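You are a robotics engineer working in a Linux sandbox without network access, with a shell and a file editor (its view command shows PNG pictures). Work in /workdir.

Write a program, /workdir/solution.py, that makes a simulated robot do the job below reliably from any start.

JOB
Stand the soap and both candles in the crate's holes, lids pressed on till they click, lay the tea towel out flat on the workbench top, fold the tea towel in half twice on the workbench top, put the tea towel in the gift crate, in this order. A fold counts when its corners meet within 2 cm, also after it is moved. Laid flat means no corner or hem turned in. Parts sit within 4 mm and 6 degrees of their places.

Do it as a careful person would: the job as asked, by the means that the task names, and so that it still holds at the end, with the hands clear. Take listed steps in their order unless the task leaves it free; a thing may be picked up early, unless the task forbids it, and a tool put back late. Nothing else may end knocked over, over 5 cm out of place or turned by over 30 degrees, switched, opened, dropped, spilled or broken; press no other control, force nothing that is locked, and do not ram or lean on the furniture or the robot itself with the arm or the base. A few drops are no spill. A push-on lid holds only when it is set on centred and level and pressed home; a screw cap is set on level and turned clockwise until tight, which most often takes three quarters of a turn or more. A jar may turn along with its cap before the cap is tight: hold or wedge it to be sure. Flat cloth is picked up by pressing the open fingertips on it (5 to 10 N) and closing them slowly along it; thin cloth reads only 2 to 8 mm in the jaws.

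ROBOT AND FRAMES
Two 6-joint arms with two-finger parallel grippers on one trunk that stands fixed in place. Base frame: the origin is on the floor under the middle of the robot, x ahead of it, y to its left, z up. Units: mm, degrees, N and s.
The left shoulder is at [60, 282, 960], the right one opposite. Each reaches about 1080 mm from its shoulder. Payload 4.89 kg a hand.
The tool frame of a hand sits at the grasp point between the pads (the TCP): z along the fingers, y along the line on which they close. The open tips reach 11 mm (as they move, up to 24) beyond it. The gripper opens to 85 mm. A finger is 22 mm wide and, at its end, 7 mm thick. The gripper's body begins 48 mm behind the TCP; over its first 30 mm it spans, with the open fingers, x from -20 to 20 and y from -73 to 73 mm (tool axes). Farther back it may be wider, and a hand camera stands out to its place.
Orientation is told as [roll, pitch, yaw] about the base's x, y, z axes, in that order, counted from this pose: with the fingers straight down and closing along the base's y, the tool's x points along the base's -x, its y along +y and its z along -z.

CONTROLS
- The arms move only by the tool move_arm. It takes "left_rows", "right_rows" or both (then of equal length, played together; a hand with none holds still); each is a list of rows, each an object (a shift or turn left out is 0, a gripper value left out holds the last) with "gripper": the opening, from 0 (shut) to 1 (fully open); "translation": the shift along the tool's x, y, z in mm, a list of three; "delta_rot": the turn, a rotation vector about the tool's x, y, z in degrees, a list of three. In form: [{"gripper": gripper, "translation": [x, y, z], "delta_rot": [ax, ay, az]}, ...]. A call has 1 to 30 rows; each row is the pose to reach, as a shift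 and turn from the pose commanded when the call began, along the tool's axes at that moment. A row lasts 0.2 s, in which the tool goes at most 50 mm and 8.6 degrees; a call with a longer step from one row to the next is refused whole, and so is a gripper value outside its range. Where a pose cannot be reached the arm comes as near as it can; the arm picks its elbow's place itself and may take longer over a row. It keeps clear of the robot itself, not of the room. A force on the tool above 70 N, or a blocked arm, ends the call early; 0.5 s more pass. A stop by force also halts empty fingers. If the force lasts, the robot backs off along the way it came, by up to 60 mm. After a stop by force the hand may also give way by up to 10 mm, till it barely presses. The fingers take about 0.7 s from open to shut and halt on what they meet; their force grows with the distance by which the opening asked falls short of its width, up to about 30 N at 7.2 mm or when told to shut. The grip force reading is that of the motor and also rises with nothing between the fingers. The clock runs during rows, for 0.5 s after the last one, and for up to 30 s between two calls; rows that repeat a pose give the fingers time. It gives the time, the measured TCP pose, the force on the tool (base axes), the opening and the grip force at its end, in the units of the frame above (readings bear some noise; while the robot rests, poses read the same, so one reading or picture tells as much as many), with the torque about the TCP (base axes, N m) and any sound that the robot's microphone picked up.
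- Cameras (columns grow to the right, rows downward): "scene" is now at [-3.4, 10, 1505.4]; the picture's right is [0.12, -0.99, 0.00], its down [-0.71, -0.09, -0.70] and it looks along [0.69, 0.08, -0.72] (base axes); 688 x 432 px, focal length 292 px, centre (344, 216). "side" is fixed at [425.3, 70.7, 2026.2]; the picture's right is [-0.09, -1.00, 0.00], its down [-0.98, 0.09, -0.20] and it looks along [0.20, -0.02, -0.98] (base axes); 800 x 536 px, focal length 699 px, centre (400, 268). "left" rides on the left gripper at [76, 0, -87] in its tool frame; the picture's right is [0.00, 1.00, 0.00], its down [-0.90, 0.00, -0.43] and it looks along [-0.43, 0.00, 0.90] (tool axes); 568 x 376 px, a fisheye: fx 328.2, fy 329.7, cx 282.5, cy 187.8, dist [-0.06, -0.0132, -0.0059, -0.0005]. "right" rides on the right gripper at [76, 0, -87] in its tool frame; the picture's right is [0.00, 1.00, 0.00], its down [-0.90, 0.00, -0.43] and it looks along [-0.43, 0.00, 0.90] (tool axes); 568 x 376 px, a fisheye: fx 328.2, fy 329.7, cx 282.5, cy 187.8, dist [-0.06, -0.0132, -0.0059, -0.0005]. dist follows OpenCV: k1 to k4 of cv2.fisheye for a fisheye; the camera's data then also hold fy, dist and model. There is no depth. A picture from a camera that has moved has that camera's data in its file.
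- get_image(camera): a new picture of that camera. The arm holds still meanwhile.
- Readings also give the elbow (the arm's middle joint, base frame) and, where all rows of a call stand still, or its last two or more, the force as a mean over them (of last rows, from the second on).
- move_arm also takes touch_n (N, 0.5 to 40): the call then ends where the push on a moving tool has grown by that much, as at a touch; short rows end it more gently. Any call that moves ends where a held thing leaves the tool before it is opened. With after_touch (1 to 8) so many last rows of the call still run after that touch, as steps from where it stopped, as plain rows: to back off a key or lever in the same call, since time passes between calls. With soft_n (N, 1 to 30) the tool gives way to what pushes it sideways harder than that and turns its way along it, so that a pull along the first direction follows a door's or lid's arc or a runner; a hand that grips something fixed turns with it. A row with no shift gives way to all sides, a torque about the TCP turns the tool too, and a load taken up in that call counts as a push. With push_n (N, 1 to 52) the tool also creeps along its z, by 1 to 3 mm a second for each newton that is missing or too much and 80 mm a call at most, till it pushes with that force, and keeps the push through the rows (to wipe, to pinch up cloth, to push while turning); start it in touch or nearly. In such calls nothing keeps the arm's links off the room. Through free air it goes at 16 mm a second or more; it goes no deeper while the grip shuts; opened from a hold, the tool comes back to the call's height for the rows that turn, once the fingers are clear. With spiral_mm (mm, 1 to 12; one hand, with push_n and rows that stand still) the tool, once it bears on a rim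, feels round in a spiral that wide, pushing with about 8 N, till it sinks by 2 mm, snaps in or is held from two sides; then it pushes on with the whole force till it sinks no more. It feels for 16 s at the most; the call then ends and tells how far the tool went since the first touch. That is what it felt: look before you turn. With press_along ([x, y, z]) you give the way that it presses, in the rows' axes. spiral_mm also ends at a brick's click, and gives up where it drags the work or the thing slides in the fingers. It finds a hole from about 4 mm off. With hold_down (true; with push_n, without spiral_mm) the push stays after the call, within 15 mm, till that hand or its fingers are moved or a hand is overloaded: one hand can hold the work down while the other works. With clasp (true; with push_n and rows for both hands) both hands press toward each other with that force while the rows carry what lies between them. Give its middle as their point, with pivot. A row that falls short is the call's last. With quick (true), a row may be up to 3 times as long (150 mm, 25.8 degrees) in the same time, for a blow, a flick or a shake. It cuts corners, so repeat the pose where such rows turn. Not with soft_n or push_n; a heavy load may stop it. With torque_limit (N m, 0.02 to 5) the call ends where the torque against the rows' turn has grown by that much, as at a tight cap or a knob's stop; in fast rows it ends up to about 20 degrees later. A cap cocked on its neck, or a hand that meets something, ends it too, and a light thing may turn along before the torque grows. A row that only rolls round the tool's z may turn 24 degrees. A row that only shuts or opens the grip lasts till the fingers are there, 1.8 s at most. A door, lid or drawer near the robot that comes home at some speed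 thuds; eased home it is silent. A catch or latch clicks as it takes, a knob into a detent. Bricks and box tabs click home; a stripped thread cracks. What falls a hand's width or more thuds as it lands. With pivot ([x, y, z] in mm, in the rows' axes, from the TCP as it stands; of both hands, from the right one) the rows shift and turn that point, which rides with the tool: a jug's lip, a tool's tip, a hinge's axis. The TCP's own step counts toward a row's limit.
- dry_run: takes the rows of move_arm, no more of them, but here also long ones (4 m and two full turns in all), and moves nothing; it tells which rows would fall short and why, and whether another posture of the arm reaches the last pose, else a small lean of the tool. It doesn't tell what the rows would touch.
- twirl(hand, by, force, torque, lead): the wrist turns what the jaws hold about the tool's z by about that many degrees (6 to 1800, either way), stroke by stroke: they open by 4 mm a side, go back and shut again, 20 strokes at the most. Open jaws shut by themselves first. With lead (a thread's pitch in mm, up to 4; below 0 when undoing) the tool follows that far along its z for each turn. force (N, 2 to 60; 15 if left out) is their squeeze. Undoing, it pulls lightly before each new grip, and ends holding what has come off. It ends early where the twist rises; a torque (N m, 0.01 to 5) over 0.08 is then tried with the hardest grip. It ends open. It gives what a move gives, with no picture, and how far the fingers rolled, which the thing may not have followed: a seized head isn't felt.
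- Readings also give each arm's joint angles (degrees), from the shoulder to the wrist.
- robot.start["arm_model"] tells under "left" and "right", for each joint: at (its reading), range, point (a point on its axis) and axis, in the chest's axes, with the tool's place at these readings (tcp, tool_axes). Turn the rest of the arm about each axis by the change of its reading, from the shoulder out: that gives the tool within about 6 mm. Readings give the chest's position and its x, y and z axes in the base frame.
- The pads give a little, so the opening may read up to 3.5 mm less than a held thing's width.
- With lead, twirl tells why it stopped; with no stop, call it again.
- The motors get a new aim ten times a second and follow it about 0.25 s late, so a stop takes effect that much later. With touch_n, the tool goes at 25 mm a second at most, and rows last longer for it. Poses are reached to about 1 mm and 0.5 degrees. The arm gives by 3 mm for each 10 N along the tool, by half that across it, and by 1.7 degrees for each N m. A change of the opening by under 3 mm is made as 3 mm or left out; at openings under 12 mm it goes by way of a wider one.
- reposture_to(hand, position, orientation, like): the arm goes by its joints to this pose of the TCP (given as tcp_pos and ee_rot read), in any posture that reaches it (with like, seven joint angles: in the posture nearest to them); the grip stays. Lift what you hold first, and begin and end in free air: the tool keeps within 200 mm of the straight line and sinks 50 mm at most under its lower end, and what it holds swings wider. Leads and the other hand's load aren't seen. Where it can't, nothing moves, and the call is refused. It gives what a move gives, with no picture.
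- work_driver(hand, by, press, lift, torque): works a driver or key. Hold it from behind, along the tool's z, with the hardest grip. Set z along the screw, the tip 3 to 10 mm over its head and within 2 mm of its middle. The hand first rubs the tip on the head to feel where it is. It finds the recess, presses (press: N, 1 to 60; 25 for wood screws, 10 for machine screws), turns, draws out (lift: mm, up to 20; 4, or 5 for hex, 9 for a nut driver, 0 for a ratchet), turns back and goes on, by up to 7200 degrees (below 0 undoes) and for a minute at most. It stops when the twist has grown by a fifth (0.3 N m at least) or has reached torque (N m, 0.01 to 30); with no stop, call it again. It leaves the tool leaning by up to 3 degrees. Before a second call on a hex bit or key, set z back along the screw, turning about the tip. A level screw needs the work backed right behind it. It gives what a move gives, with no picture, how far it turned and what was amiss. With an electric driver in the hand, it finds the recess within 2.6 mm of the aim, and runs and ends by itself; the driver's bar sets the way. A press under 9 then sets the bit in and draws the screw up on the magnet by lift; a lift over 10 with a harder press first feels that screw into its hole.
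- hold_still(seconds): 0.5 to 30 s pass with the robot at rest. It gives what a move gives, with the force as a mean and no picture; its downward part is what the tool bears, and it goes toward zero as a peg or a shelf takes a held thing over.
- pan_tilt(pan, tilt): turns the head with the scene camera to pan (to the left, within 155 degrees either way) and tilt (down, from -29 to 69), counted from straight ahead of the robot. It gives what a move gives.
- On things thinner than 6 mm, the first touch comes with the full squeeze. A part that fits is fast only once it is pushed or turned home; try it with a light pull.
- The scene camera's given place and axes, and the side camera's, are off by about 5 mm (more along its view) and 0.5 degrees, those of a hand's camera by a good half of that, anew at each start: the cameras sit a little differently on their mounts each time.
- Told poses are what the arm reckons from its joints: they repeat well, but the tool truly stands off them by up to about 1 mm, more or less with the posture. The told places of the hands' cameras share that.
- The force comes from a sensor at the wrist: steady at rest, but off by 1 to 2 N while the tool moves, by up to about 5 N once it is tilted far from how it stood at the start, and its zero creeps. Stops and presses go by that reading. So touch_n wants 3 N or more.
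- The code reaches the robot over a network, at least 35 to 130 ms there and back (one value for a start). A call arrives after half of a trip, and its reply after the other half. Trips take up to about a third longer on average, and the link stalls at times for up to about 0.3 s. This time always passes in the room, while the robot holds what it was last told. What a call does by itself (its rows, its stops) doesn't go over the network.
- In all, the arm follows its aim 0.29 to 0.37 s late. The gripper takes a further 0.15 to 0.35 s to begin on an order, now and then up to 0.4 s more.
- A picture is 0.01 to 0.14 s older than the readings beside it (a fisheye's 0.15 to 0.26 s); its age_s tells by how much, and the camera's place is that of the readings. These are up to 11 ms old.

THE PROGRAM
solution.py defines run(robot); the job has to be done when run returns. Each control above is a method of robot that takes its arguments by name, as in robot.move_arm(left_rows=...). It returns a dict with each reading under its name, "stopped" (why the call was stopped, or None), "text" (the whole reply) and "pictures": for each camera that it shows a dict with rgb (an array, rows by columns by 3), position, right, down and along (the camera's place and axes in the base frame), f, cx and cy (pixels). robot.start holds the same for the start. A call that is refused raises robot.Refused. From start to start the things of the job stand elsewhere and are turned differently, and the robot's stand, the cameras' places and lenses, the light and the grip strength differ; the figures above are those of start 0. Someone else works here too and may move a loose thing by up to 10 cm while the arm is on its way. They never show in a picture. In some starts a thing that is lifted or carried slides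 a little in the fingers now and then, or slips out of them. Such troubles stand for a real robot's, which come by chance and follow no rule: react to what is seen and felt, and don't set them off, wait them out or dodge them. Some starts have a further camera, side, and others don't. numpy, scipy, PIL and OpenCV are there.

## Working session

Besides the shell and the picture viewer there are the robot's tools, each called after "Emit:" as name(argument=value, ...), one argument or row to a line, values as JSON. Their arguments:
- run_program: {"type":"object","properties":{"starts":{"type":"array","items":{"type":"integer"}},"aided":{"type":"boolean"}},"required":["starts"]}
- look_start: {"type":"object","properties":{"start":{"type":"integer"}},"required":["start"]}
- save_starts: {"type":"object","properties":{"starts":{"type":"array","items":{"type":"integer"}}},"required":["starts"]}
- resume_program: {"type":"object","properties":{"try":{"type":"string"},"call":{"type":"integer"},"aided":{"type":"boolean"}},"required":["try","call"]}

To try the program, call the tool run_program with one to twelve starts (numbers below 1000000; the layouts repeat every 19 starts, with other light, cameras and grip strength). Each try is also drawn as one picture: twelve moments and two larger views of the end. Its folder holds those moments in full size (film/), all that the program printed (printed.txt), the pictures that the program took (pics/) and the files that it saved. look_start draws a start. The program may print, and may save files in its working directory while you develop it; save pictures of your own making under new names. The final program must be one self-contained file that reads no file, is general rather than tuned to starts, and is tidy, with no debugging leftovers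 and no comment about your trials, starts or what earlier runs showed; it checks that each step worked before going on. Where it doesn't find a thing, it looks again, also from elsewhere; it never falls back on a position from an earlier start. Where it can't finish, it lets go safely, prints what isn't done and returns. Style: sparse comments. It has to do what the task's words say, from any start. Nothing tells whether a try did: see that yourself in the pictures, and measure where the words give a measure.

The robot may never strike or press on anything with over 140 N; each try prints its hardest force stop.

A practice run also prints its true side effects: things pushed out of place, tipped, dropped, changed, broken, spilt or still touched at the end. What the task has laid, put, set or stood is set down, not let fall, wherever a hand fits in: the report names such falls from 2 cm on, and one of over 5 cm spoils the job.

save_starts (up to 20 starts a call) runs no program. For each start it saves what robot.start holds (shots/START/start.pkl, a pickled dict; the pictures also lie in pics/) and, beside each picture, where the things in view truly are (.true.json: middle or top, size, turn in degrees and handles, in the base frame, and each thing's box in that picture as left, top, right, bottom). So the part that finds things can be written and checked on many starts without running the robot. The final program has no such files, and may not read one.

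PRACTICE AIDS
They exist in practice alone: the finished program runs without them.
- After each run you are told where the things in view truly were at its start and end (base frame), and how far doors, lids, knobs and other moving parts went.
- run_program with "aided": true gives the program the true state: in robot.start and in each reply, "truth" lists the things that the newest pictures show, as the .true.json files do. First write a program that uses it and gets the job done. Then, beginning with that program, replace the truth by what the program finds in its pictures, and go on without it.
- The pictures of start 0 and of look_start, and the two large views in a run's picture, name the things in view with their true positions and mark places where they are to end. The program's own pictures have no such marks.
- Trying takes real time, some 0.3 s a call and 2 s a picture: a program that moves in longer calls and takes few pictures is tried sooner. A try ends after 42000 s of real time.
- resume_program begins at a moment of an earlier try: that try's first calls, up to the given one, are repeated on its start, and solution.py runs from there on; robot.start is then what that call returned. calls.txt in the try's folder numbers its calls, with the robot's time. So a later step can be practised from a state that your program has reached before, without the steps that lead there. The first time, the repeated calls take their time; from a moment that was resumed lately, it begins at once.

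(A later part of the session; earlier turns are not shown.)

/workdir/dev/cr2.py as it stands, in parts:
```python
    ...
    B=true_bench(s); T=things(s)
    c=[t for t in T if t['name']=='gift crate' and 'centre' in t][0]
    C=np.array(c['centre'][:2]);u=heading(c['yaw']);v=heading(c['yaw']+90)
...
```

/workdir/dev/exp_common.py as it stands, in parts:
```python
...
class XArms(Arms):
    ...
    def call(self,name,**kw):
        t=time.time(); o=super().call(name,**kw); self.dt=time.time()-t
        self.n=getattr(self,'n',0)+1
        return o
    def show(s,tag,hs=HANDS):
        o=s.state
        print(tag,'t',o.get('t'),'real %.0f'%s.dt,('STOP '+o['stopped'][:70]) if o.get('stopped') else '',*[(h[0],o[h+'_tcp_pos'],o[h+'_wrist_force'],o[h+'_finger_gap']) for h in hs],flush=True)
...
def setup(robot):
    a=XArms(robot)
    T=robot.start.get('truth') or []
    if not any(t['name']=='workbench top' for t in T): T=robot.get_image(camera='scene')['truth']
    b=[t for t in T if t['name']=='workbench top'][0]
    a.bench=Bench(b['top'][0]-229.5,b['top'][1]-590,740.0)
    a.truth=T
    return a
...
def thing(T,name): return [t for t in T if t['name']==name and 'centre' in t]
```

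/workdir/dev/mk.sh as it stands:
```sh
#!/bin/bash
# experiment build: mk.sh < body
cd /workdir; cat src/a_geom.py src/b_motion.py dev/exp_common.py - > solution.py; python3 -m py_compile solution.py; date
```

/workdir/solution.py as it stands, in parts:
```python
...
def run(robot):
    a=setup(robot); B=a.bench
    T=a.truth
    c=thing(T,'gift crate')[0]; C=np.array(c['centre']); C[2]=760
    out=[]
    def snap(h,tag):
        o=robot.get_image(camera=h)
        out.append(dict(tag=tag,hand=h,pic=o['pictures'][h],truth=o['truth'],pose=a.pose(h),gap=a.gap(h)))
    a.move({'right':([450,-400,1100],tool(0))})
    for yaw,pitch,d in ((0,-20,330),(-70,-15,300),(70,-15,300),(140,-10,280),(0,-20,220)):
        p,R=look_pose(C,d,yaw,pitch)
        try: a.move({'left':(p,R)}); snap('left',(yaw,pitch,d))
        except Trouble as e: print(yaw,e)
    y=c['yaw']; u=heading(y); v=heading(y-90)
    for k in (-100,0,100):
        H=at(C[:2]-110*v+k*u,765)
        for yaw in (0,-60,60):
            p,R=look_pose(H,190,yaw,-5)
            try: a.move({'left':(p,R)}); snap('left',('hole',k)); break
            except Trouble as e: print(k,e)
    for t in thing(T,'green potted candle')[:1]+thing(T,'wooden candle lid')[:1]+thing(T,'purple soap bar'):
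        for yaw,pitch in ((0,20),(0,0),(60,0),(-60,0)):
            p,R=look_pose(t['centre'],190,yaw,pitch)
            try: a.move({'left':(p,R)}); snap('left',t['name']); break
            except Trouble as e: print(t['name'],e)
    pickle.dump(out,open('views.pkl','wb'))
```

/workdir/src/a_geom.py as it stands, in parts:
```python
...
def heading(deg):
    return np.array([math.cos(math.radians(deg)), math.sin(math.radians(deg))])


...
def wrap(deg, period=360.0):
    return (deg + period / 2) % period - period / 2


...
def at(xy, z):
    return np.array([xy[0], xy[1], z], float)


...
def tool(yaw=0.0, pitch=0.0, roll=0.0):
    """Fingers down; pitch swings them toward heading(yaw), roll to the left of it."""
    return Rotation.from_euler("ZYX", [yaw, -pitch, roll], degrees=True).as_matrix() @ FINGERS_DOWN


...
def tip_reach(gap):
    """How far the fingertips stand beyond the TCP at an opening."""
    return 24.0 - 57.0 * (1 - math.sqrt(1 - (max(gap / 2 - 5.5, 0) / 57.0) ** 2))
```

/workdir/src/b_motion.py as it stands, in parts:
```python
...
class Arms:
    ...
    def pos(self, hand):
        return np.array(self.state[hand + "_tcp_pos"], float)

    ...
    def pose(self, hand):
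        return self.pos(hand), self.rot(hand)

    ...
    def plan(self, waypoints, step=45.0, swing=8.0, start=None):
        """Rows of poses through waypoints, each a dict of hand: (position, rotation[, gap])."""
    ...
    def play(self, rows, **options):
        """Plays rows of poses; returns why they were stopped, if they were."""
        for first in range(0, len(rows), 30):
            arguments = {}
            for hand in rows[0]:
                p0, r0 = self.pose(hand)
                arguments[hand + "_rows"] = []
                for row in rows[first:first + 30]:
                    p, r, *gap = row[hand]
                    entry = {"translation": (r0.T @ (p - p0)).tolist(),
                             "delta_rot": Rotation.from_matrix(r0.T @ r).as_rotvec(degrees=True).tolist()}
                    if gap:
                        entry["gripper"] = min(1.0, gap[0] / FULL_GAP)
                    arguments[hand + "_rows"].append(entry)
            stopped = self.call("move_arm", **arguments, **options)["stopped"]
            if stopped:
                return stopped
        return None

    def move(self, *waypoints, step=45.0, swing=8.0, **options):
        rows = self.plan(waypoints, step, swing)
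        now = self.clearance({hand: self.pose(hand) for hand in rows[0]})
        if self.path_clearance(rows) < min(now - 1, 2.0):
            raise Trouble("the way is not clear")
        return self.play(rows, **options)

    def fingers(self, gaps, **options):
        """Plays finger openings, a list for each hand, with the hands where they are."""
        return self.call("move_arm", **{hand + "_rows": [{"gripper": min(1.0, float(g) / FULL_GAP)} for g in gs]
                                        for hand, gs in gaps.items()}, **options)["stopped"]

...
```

View /workdir/viz/m.png

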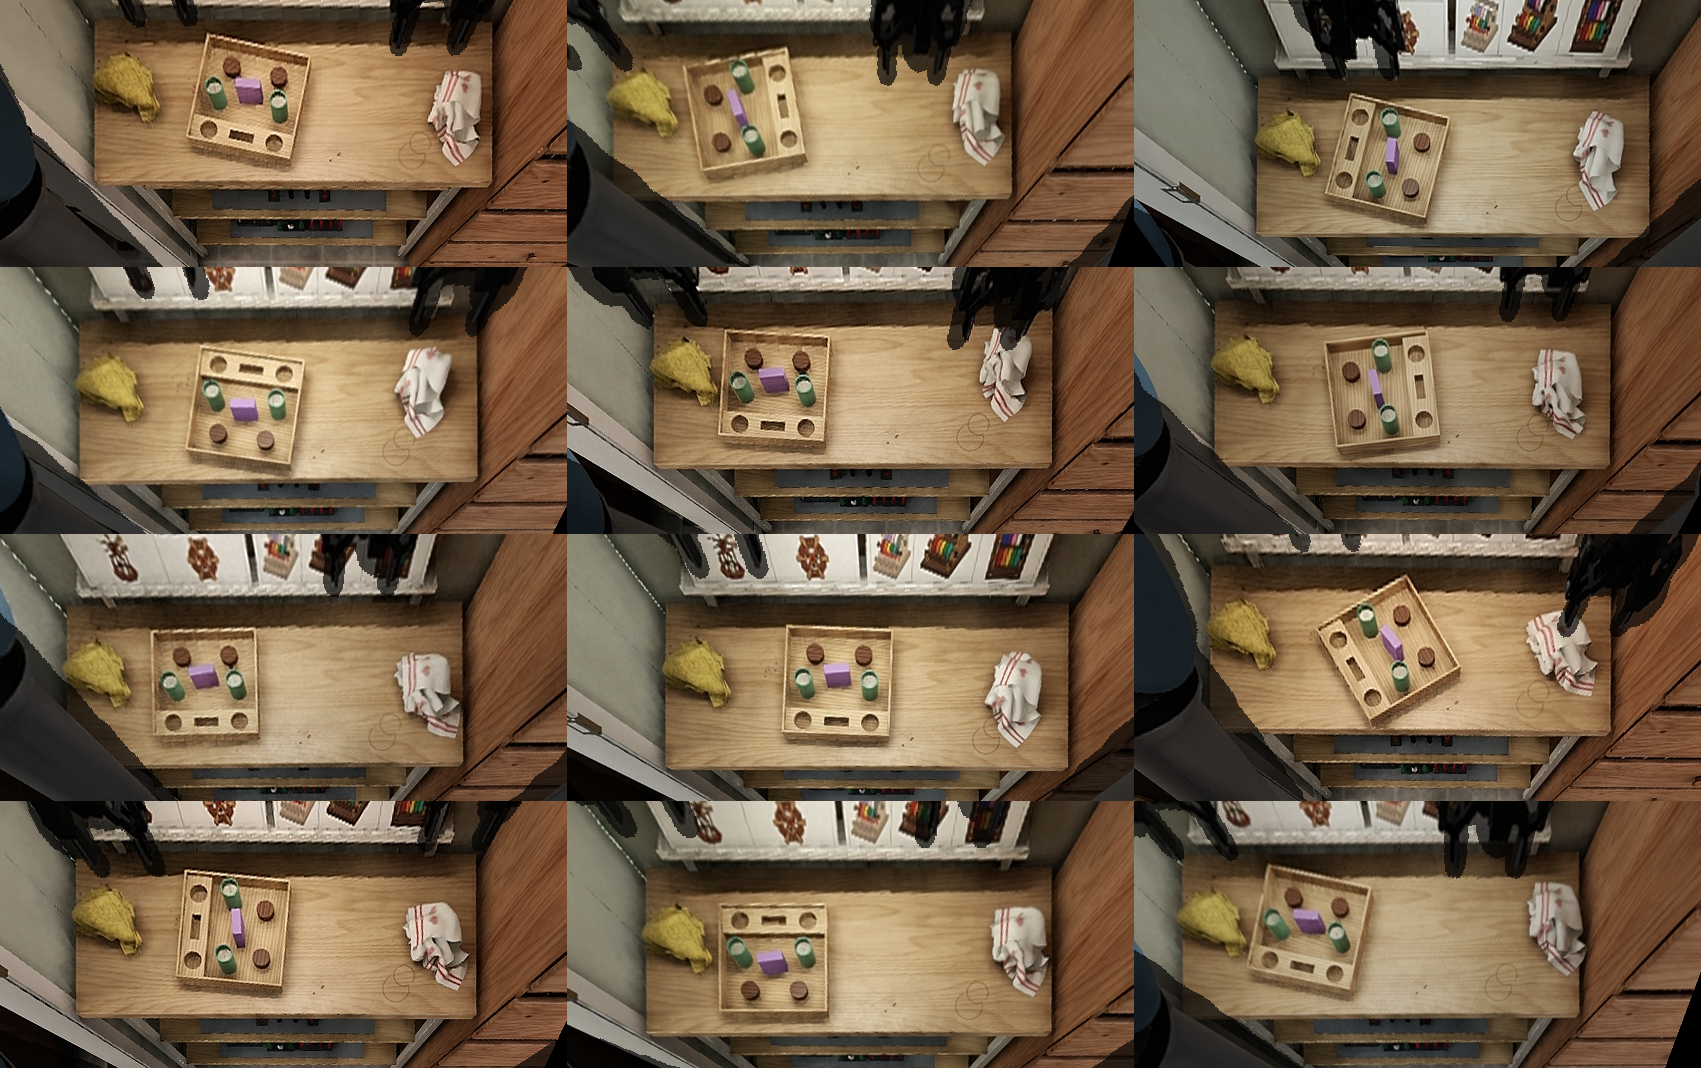

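```bash
cd /workdir && dev/mk.sh <<'EOF'
def run(robot):
    a=setup(robot); B=a.bench; h='left'
    T=a.truth
    c=thing(T,'gift crate')[0]; C=np.array(c['centre'][:2]); y=c['yaw']; u=heading(y); v=heading(y+90)
    a.move({'right':([450,-400,1100],tool(0))})
    def txt(): print('    ',a.state['text'][:420].replace('\n',' | '))
    def tr(name):
        o=robot.get_image(camera=h)['truth']; print('    ',[(t['centre'],t['yaw'],t['tilt']) for t in thing(o,name)], [t['centre'] for t in thing(o,'gift crate')])
    def job(name,P,tipz,R0,Q,R1,w,drop,off,push=10,first=False):
        z=tipz+tip_reach(w)
        a.move({h:(at(P,900),R0,w+22)},{h:(at(P,z),R0,w+22)})
        a.fingers({h:[0,0]}); a.show('grip '+name,[h]); print(a.state['left_grip_force'])
        a.move({h:(at(P,860),R0)},{h:(at(Q+off,860),R1)},{h:(at(Q+off,z+drop+3),R1)}); tr(name)
        a.call('move_arm',left_rows=[{}]*3,push_n=push,spiral_mm=4); a.show('spiral',[h]); print('   target',Q.round(1),z); txt()
        return z
    def leave(w,R,name):
        a.fingers({h:[w+16]*2}); a.move({h:(a.pos(h)+[0,0,70],R)}); tr(name)
    s=thing(T,'purple soap bar')[0]
    sy=wrap(s['yaw'],180); hy=sy+wrap(y-sy,180)
    job(s['name'],np.array(s['centre'][:2]),776,tool(sy),C+110*v,tool(hy),25,20,np.array([1.5,1.5])); leave(25,tool(hy),s['name'])
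    R=tool(0)
    for t,k,off in zip(thing(T,'green potted candle'),(-97,97),([2,-2],[0,0])):
        job(t['name'],np.array(t['centre'][:2]),776,R,C+110*v+k*u,R,50,20,np.array(off)); leave(50,R,t['name'])
    for t,k,off in zip(thing(T,'wooden candle lid'),(-97,97),([0,0],[1.5,1.5])):
        job(t['name'],np.array(t['centre'][:2]),757,R,C+110*v+k*u,R,51,48,np.array(off),push=20); leave(51,R,t['name'])
        Q=C+110*v+k*u
        a.move({h:(at(Q,860),R,0)},{h:(at(Q,860),R,0)},{h:(at(Q,842),R,0)})
        a.call('move_arm',left_rows=[{}]*10,push_n=48); a.show('press',[h]); txt()
        a.move({h:(at(Q,890),R,85)}); tr(t['name'])
EOF
```

```text
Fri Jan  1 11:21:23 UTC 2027
```

Emit:
run_program(
  starts=[4],
  aided=true,
)

```text
start 4: the program ran to its end; ended at 115 s after 49 calls; force stops 0; side effects: none; picture: runs/010_start4/film.png
truly, at the start (base frame, mm): green potted candle middle [699.0, 239.0, 770.0], turned 86.0 degrees; green potted candle middle [710.0, 422.0, 770.0], turned 86.0 degrees; purple soap bar middle [731.0, 329.0, 770.0], turned 94.0 degrees; wooden candle lid middle [797.0, 255.0, 756.0], turned 86.0 degrees; wooden candle lid middle [805.0, 394.0, 756.0], turned 86.0 degrees; tea towel middle [789.0, -335.0, 765.0], its own corners [[757.0, -355.0, 741.0], [900.0, -317.0, 741.0], [785.0, -273.0, 769.0], [633.0, -347.0, 741.0]], 18% lying open; workbench top top [748.0, 110.0, 740.0], turned -90.0 degrees; gift crate top [751.0, 328.0, 746.0], turned 86.0 degrees; gift crate middle [716.0, 330.0, 756.0], turned 86.0 degrees; candle pyramid leaflet middle [951.0, 330.0, 991.0], turned -90.0 degrees; ribbon rack leaflet middle [951.0, -110.0, 991.0], turned -90.0 degrees; yellow baby t-shirt middle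 [778.0, 600.0, 763.0], its own corners (two of the hem, then the upper outer ends) [[834.0, 551.0, 775.0], [682.0, 550.0, 742.0], [764.0, 696.0, 741.0], [853.0, 568.0, 767.0]], the middle of its top edge [845.0, 555.0, 742.0], 25% lying open
truly, at the end (base frame, mm): green potted candle middle [603.0, 241.0, 770.0], turned 98.0 degrees; green potted candle middle [620.0, 436.0, 770.0], turned 83.0 degrees; purple soap bar middle [611.0, 339.0, 770.0], turned 85.0 degrees; wooden candle lid middle [603.0, 241.0, 797.0], turned 82.0 degrees; wooden candle lid middle [620.0, 436.0, 797.0], turned 83.0 degrees; tea towel middle [789.0, -335.0, 765.0], its own corners [[757.0, -355.0, 741.0], [900.0, -317.0, 741.0], [785.0, -273.0, 769.0], [633.0, -347.0, 741.0]], 18% lying open; workbench top top [748.0, 110.0, 740.0], turned -90.0 degrees; gift crate top [756.0, 327.0, 746.0], turned 85.0 degrees; gift crate middle [721.0, 330.0, 756.0], turned 85.0 degrees; yellow baby t-shirt middle [778.0, 600.0, 763.0], its own corners (two of the hem, then the upper outer ends) [[834.0, 551.0, 775.0], [682.0, 550.0, 742.0], [764.0, 696.0, 741.0], [853.0, 568.0, 767.0]], the middle of its top edge [845.0, 555.0, 742.0], 25% lying open; thread spool middle [589.0, -676.0, 935.0], turned -179.0 degrees; candle pyramid leaflet middle [951.0, 330.0, 991.0], turned -90.0 degrees; thread spool middle [590.0, -713.0, 935.0], turned -174.0 degrees; thread spool middle [592.0, -747.0, 935.0], turned -66.0 degrees; thread spool middle [591.0, -785.0, 935.0], turned -22.0 degrees
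p_force: 39.6 | left_joint angles: [4.9, 25.7, 0.0, 111.0, 136.8, 90.3, 6.0] | left_elbow: [243.2, 397.0, 1343.0] | right_tcp_pos: [450.3, -399.9, 1099.8] | right_ee_rot: [0.0, 0.0, -0.1] | right_wrist_force: [-0.7,
     [([602.0, 241.0, 798.0], 82.0, 0), ([811.0, 393.0, 756.0], 86.0, 0)] [[721.0, 330.0, 756.0]]
press t 95.2 real 3  ('l', [600.5, 241.4, 830.6], [-10.2, 1.3, 48.0], 0.0)
     t: 95.2 | left_tcp_pos: [600.5, 241.4, 830.6] | left_ee_rot: [0.0, -0.2, -0.3] | left_wrist_force: [-10.2, 1.3, 48.0] | left_mean force: [-7.6, 0.86, 32.09] | left_wrist_torque: [0.15, 0.42, -0.01] | left_finger_gap: 0.0 | left_grip_force: 29.9 | left_joint angles: [4.7, 24.3, 0.0, 110.4, 134.9, 90.0, 4.4] | left_elbow: [234.1, 399.0, 1347.0] | right_tcp_pos: [449.3, -400.3, 1100.0] | right_ee_rot: [0.0, -0.1, -0.1] | right_wrist_force: [0.
     [([602.0, 241.0, 797.0], 82.0, 0), ([812.0, 393.0, 756.0], 86.0, 0)] [[721.0, 330.0, 756.0]]
grip wooden candle lid t 100.6 real 2  ('l', [805.4, 394.0, 778.0], [-0.3, -0.7, 0.6], 50.8)
39.5
     [([602.0, 241.0, 797.0], 82.0, 0), ([621.0, 437.0, 805.0], 83.0, 0)] [[721.0, 330.0, 756.0]]
spiral t 105.9 real 4 STOP stopped in row 3 (left hand): it sank and bears again, or is held from ('l', [613.2, 436.2, 818.8], [-0.9, -0.5, 2.4], 50.4)
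   target [613.  434.4] 777.3760245803301
     t: 105.9 | left_tcp_pos: [613.2, 436.2, 818.8] | left_ee_rot: [0.0, 0.3, -0.3] | left_wrist_force: [-0.9, -0.5, 2.4] | left_mean force: [-2.25, -0.98, 7.97] | left_wrist_torque: [0.08, -0.08, 0.01] | left_finger_gap: 50.4 | left_grip_force: 39.0 | left_joint angles: [-15.7, 23.8, 0.0, 113.3, 136.8, 90.0, -16.0] | left_elbow: [226.9, 460.0, 1349.0] | right_tcp_pos: [450.5, -400.0, 1099.5] | right_ee_rot: [0.0, 0.0, -0.1] | right_wrist_force:
     [([603.0, 241.0, 797.0], 82.0, 0), ([619.0, 436.0, 797.0], 83.0, 0)] [[721.0, 330.0, 756.0]]
press t 113.3 real 3  ('l', [613.7, 434.2, 830.5], [-11.4, -2.4, 47.9], 0.0)
     t: 113.3 | left_tcp_pos: [613.7, 434.2, 830.5] | left_ee_rot: [0.2, -0.1, -0.3] | left_wrist_force: [-11.4, -2.4, 47.9] | left_mean force: [-7.56, -1.7, 31.97] | left_wrist_torque: [0.01, 0.29, 0.04] | left_finger_gap: 0.0 | left_grip_force: 29.3 | left_joint angles: [-15.4, 22.7, 0.0, 113.0, 135.8, 90.1, -15.7] | left_elbow: [220.3, 457.1, 1352.1] | right_tcp_pos: [449.2, -400.7, 1100.1] | right_ee_rot: [0.1, -0.1, -0.1] | right_wrist_forc
     [([603.0, 241.0, 797.0], 82.0, 0), ([620.0, 436.0, 797.0], 83.0, 0)] [[721.0, 330.0, 756.0]]
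```

```bash
cd /workdir && grep -v "^     t:" runs/010_start4/printed.txt | cut -c1-260; cat runs/010_start4/calls.txt | cut -c1-260 | grep -i -E "spiral|push"
```

```text
grip purple soap bar t 7.2 real 2  ('l', [730.6, 329.1, 799.6], [-0.2, -0.4, 0.3], 24.8)
39.9
     [([608.0, 340.0, 792.0], 86.0, 0)] [[716.0, 330.0, 756.0]]
spiral t 14.9 real 8 STOP stopped in row 3 (left hand): it sank and bears again, or is held from ('l', [606.1, 337.7, 799.4], [0.1, -0.5, 1.3], 24.8)
   target [606.3 337.7] 799.5685424949238
     [([606.0, 337.0, 770.0], 86.0, 0)] [[716.0, 330.0, 756.0]]
grip green potted candle t 23.5 real 3  ('l', [699.7, 238.7, 797.3], [0.4, -0.7, 0.6], 50.0)
39.2
     [([600.0, 239.0, 792.0], 86.0, 0), ([710.0, 423.0, 770.0], 86.0, 0)] [[716.0, 330.0, 756.0]]
spiral t 44.2 real 31  ('l', [600.7, 238.9, 797.1], [-0.9, -1.1, 8.1], 50.0)
   target [599.5 240.9] 796.5607132140714
     [([600.0, 239.0, 770.0], 85.0, 0), ([713.0, 420.0, 770.0], 86.0, 0)] [[718.0, 328.0, 756.0]]
grip green potted candle t 51.8 real 3  ('l', [710.5, 421.8, 796.9], [0.2, -0.3, 0.6], 49.7)
39.7
     [([600.0, 239.0, 770.0], 85.0, 0), ([615.0, 435.0, 792.0], 85.0, 1)] [[718.0, 328.0, 756.0]]
spiral t 58.9 real 7 STOP stopped in row 3 (left hand): it sank and bears again, or is held from ('l', [613.0, 433.8, 796.7], [-0.1, -0.2, 0.5], 49.7)
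   target [613.  434.4] 796.5607132140714
     [([600.0, 239.0, 770.0], 85.0, 0), ([615.0, 433.0, 770.0], 84.0, 0)] [[718.0, 328.0, 756.0]]
grip wooden candle lid t 66.8 real 2  ('l', [797.0, 256.4, 776.6], [-0.2, -0.7, 0.8], 50.4)
40.1
     [([601.0, 241.0, 808.0], 84.0, 0), ([808.0, 391.0, 756.0], 86.0, 0)] [[718.0, 328.0, 756.0]]
spiral t 87.6 real 30  ('l', [600.0, 240.5, 815.7], [3.5, 0.2, 6.8], 50.4)
   target [599.5 240.9] 777.3760245803301
     [([602.0, 241.0, 798.0], 82.0, 0), ([811.0, 393.0, 756.0], 86.0, 0)] [[721.0, 330.0, 756.0]]
press t 95.2 real 3  ('l', [600.5, 241.4, 830.6], [-10.2, 1.3, 48.0], 0.0)
     [([602.0, 241.0, 797.0], 82.0, 0), ([812.0, 393.0, 756.0], 86.0, 0)] [[721.0, 330.0, 756.0]]
grip wooden candle lid t 100.6 real 2  ('l', [805.4, 394.0, 778.0], [-0.3, -0.7, 0.6], 50.8)
39.5
     [([602.0, 241.0, 797.0], 82.0, 0), ([621.0, 437.0, 805.0], 83.0, 0)] [[721.0, 330.0, 756.0]]
spiral t 105.9 real 4 STOP stopped in row 3 (left hand): it sank and bears again, or is held from ('l', [613.2, 436.2, 818.8], [-0.9, -0.5, 2.4], 50.4)
   target [613.  434.4] 777.3760245803301
     [([603.0, 241.0, 797.0], 82.0, 0), ([619.0, 436.0, 797.0], 83.0, 0)] [[721.0, 330.0, 756.0]]
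press t 113.3 real 3  ('l', [613.7, 434.2, 830.5], [-11.4, -2.4, 47.9], 0.0)
     [([603.0, 241.0, 797.0], 82.0, 0), ([620.0, 436.0, 797.0], 83.0, 0)] [[721.0, 330.0, 756.0]]
```

```bash
cd /workdir && sed -n '30,70p' runs/010_start4/calls.txt | cut -c1-200
```

```text
30 87.6 s move_arm
31 90.0 s move_arm
32 91.1 s move_arm
33 91.1 s get_image
34 92.5 s move_arm
35 95.2 s move_arm
36 96.3 s move_arm
37 96.4 s get_image
38 98.9 s move_arm
39 100.6 s move_arm
40 102.9 s move_arm
41 103.0 s get_image
42 105.9 s move_arm
43 107.4 s move_arm
44 108.5 s move_arm
45 108.5 s get_image
46 110.6 s move_arm
47 113.3 s move_arm
48 115.0 s move_arm
49 115.1 s get_image
```

```bash
cd /workdir && dev/mk.sh <<'EOF'
def run(robot):
    a=XArms(robot); h='left'
    def txt():
        t=a.state['text']; print('    ',[l for l in t.split('\n') if not l.startswith(('left_','right_','chest','head','t:'))], [k for k in a.state if not k.startswith(('left_','right_'))])
    p,R=a.pose(h)
    a.play(a.plan([{h:(p+[0.7,-1.2,-16],R)}],step=2),touch_n=3); a.show('touch',[h]); txt()
    a.call('move_arm',left_rows=[{}]*10,push_n=10); a.show('10',[h]); txt()
    a.call('move_arm',left_rows=[{}]*10,push_n=25); a.show('25',[h]); txt()
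    a.call('move_arm',left_rows=[{}]*10,push_n=50); a.show('50',[h]); txt()
    robot.get_image(camera=h)
EOF
```

```text
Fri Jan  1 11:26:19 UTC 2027
```

Emit:
resume_program(
  try="runs/010_start4",
  call=41,
)

```text
start 4: the program ran to its end; ended at 113 s after 5 calls; force stops 0; side effects: gift candle is still touched; gift lid is still touched; picture: runs/011_start4/film.png
truly, at the start (base frame, mm): green potted candle middle [699.0, 239.0, 770.0], turned 86.0 degrees; green potted candle middle [710.0, 422.0, 770.0], turned 86.0 degrees; purple soap bar middle [731.0, 329.0, 770.0], turned 94.0 degrees; wooden candle lid middle [797.0, 255.0, 756.0], turned 86.0 degrees; wooden candle lid middle [805.0, 394.0, 756.0], turned 86.0 degrees; tea towel middle [789.0, -335.0, 765.0], its own corners [[757.0, -355.0, 741.0], [900.0, -317.0, 741.0], [785.0, -273.0, 769.0], [633.0, -347.0, 741.0]], 18% lying open; workbench top top [748.0, 110.0, 740.0], turned -90.0 degrees; gift crate top [751.0, 328.0, 746.0], turned 86.0 degrees; gift crate middle [716.0, 330.0, 756.0], turned 86.0 degrees; candle pyramid leaflet middle [951.0, 330.0, 991.0], turned -90.0 degrees; ribbon rack leaflet middle [951.0, -110.0, 991.0], turned -90.0 degrees; yellow baby t-shirt middle [778.0, 600.0, 763.0], its own corners (two of the hem, then the upper outer ends) [[834.0, 551.0, 775.0], [682.0, 550.0, 742.0], [764.0, 696.0, 741.0], [853.0, 568.0, 767.0]], the middle of its top edge [845.0, 555.0, 742.0], 25% lying open
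truly, at the end (base frame, mm): green potted candle middle [603.0, 241.0, 770.0], turned 98.0 degrees; green potted candle middle [620.0, 436.0, 770.0], turned 82.0 degrees; purple soap bar middle [611.0, 339.0, 770.0], turned 85.0 degrees; wooden candle lid middle [603.0, 241.0, 797.0], turned 82.0 degrees; wooden candle lid middle [620.0, 436.0, 797.0], turned 81.0 degrees; tea towel middle [789.0, -335.0, 765.0], its own corners [[757.0, -355.0, 741.0], [900.0, -317.0, 741.0], [785.0, -273.0, 769.0], [633.0, -347.0, 741.0]], 18% lying open; workbench top top [748.0, 110.0, 740.0], turned -90.0 degrees; gift crate top [756.0, 327.0, 746.0], turned 85.0 degrees; gift crate middle [721.0, 330.0, 756.0], turned 85.0 degrees; yellow baby t-shirt middle [778.0, 600.0, 763.0], its own corners (two of the hem, then the upper outer ends) [[834.0, 551.0, 775.0], [682.0, 550.0, 742.0], [764.0, 696.0, 741.0], [853.0, 568.0, 767.0]], the middle of its top edge [845.0, 555.0, 742.0], 25% lying open; thread spool middle [589.0, -676.0, 935.0], turned -179.0 degrees; thread spool middle [590.0, -713.0, 935.0], turned -174.0 degrees; candle pyramid leaflet middle [951.0, 330.0, 991.0], turned -90.0 degrees; thread spool middle [592.0, -747.0, 935.0], turned -66.0 degrees; ribbon rod middle [695.0, 220.0, 467.0], turned -90.0 degrees; thread spool middle [591.0, -785.0, 935.0], turned -22.0 degrees
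touch t 104.4 real 2 STOP stopped in row 4 (left hand): the force on the tool changed by as much ('l', [614.1, 436.4, 825.0], [-1.6, -0.5, 0.8], 50.4)
     ["left joints allow a turn about the tool's z of: [160.0, -190.0]", "stopped in row 4 (left hand): the force on the tool changed by as much as was asked; the commanded pose now lies on the row's line, as far along as the tool got"] ['stopped', 'text', 't', "left joints allow a turn about the tool's z of", 'chest position', 'chest axes', 'head pan, tilt', 'stopped in row 4 (left hand)', 'pictures']
10 t 107.1 real 4  ('l', [613.6, 435.9, 820.2], [-3.8, -0.8, 9.0], 50.4)
     ["left joints allow a turn about the tool's z of: [160.0, -190.0]"] ['stopped', 'text', 't', "left joints allow a turn about the tool's z of", 'chest position', 'chest axes', 'head pan, tilt', 'pictures']
25 t 109.8 real 4  ('l', [613.5, 436.1, 818.7], [-10.4, -1.7, 25.4], 50.4)
     ["left joints allow a turn about the tool's z of: [160.0, -190.0]", 'heard: snap'] ['stopped', 'text', 't', "left joints allow a turn about the tool's z of", 'chest position', 'chest axes', 'head pan, tilt', 'heard', 'pictures']
50 t 112.5 real 4  ('l', [617.4, 436.0, 787.0], [-1.0, -1.5, 28.9], 49.7)
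     ["left joints allow a turn about the tool's z of: [160.0, -190.0]"] ['stopped', 'text', 't', "left joints allow a turn about the tool's z of", 'chest position', 'chest axes', 'head pan, tilt', 'pictures']
```

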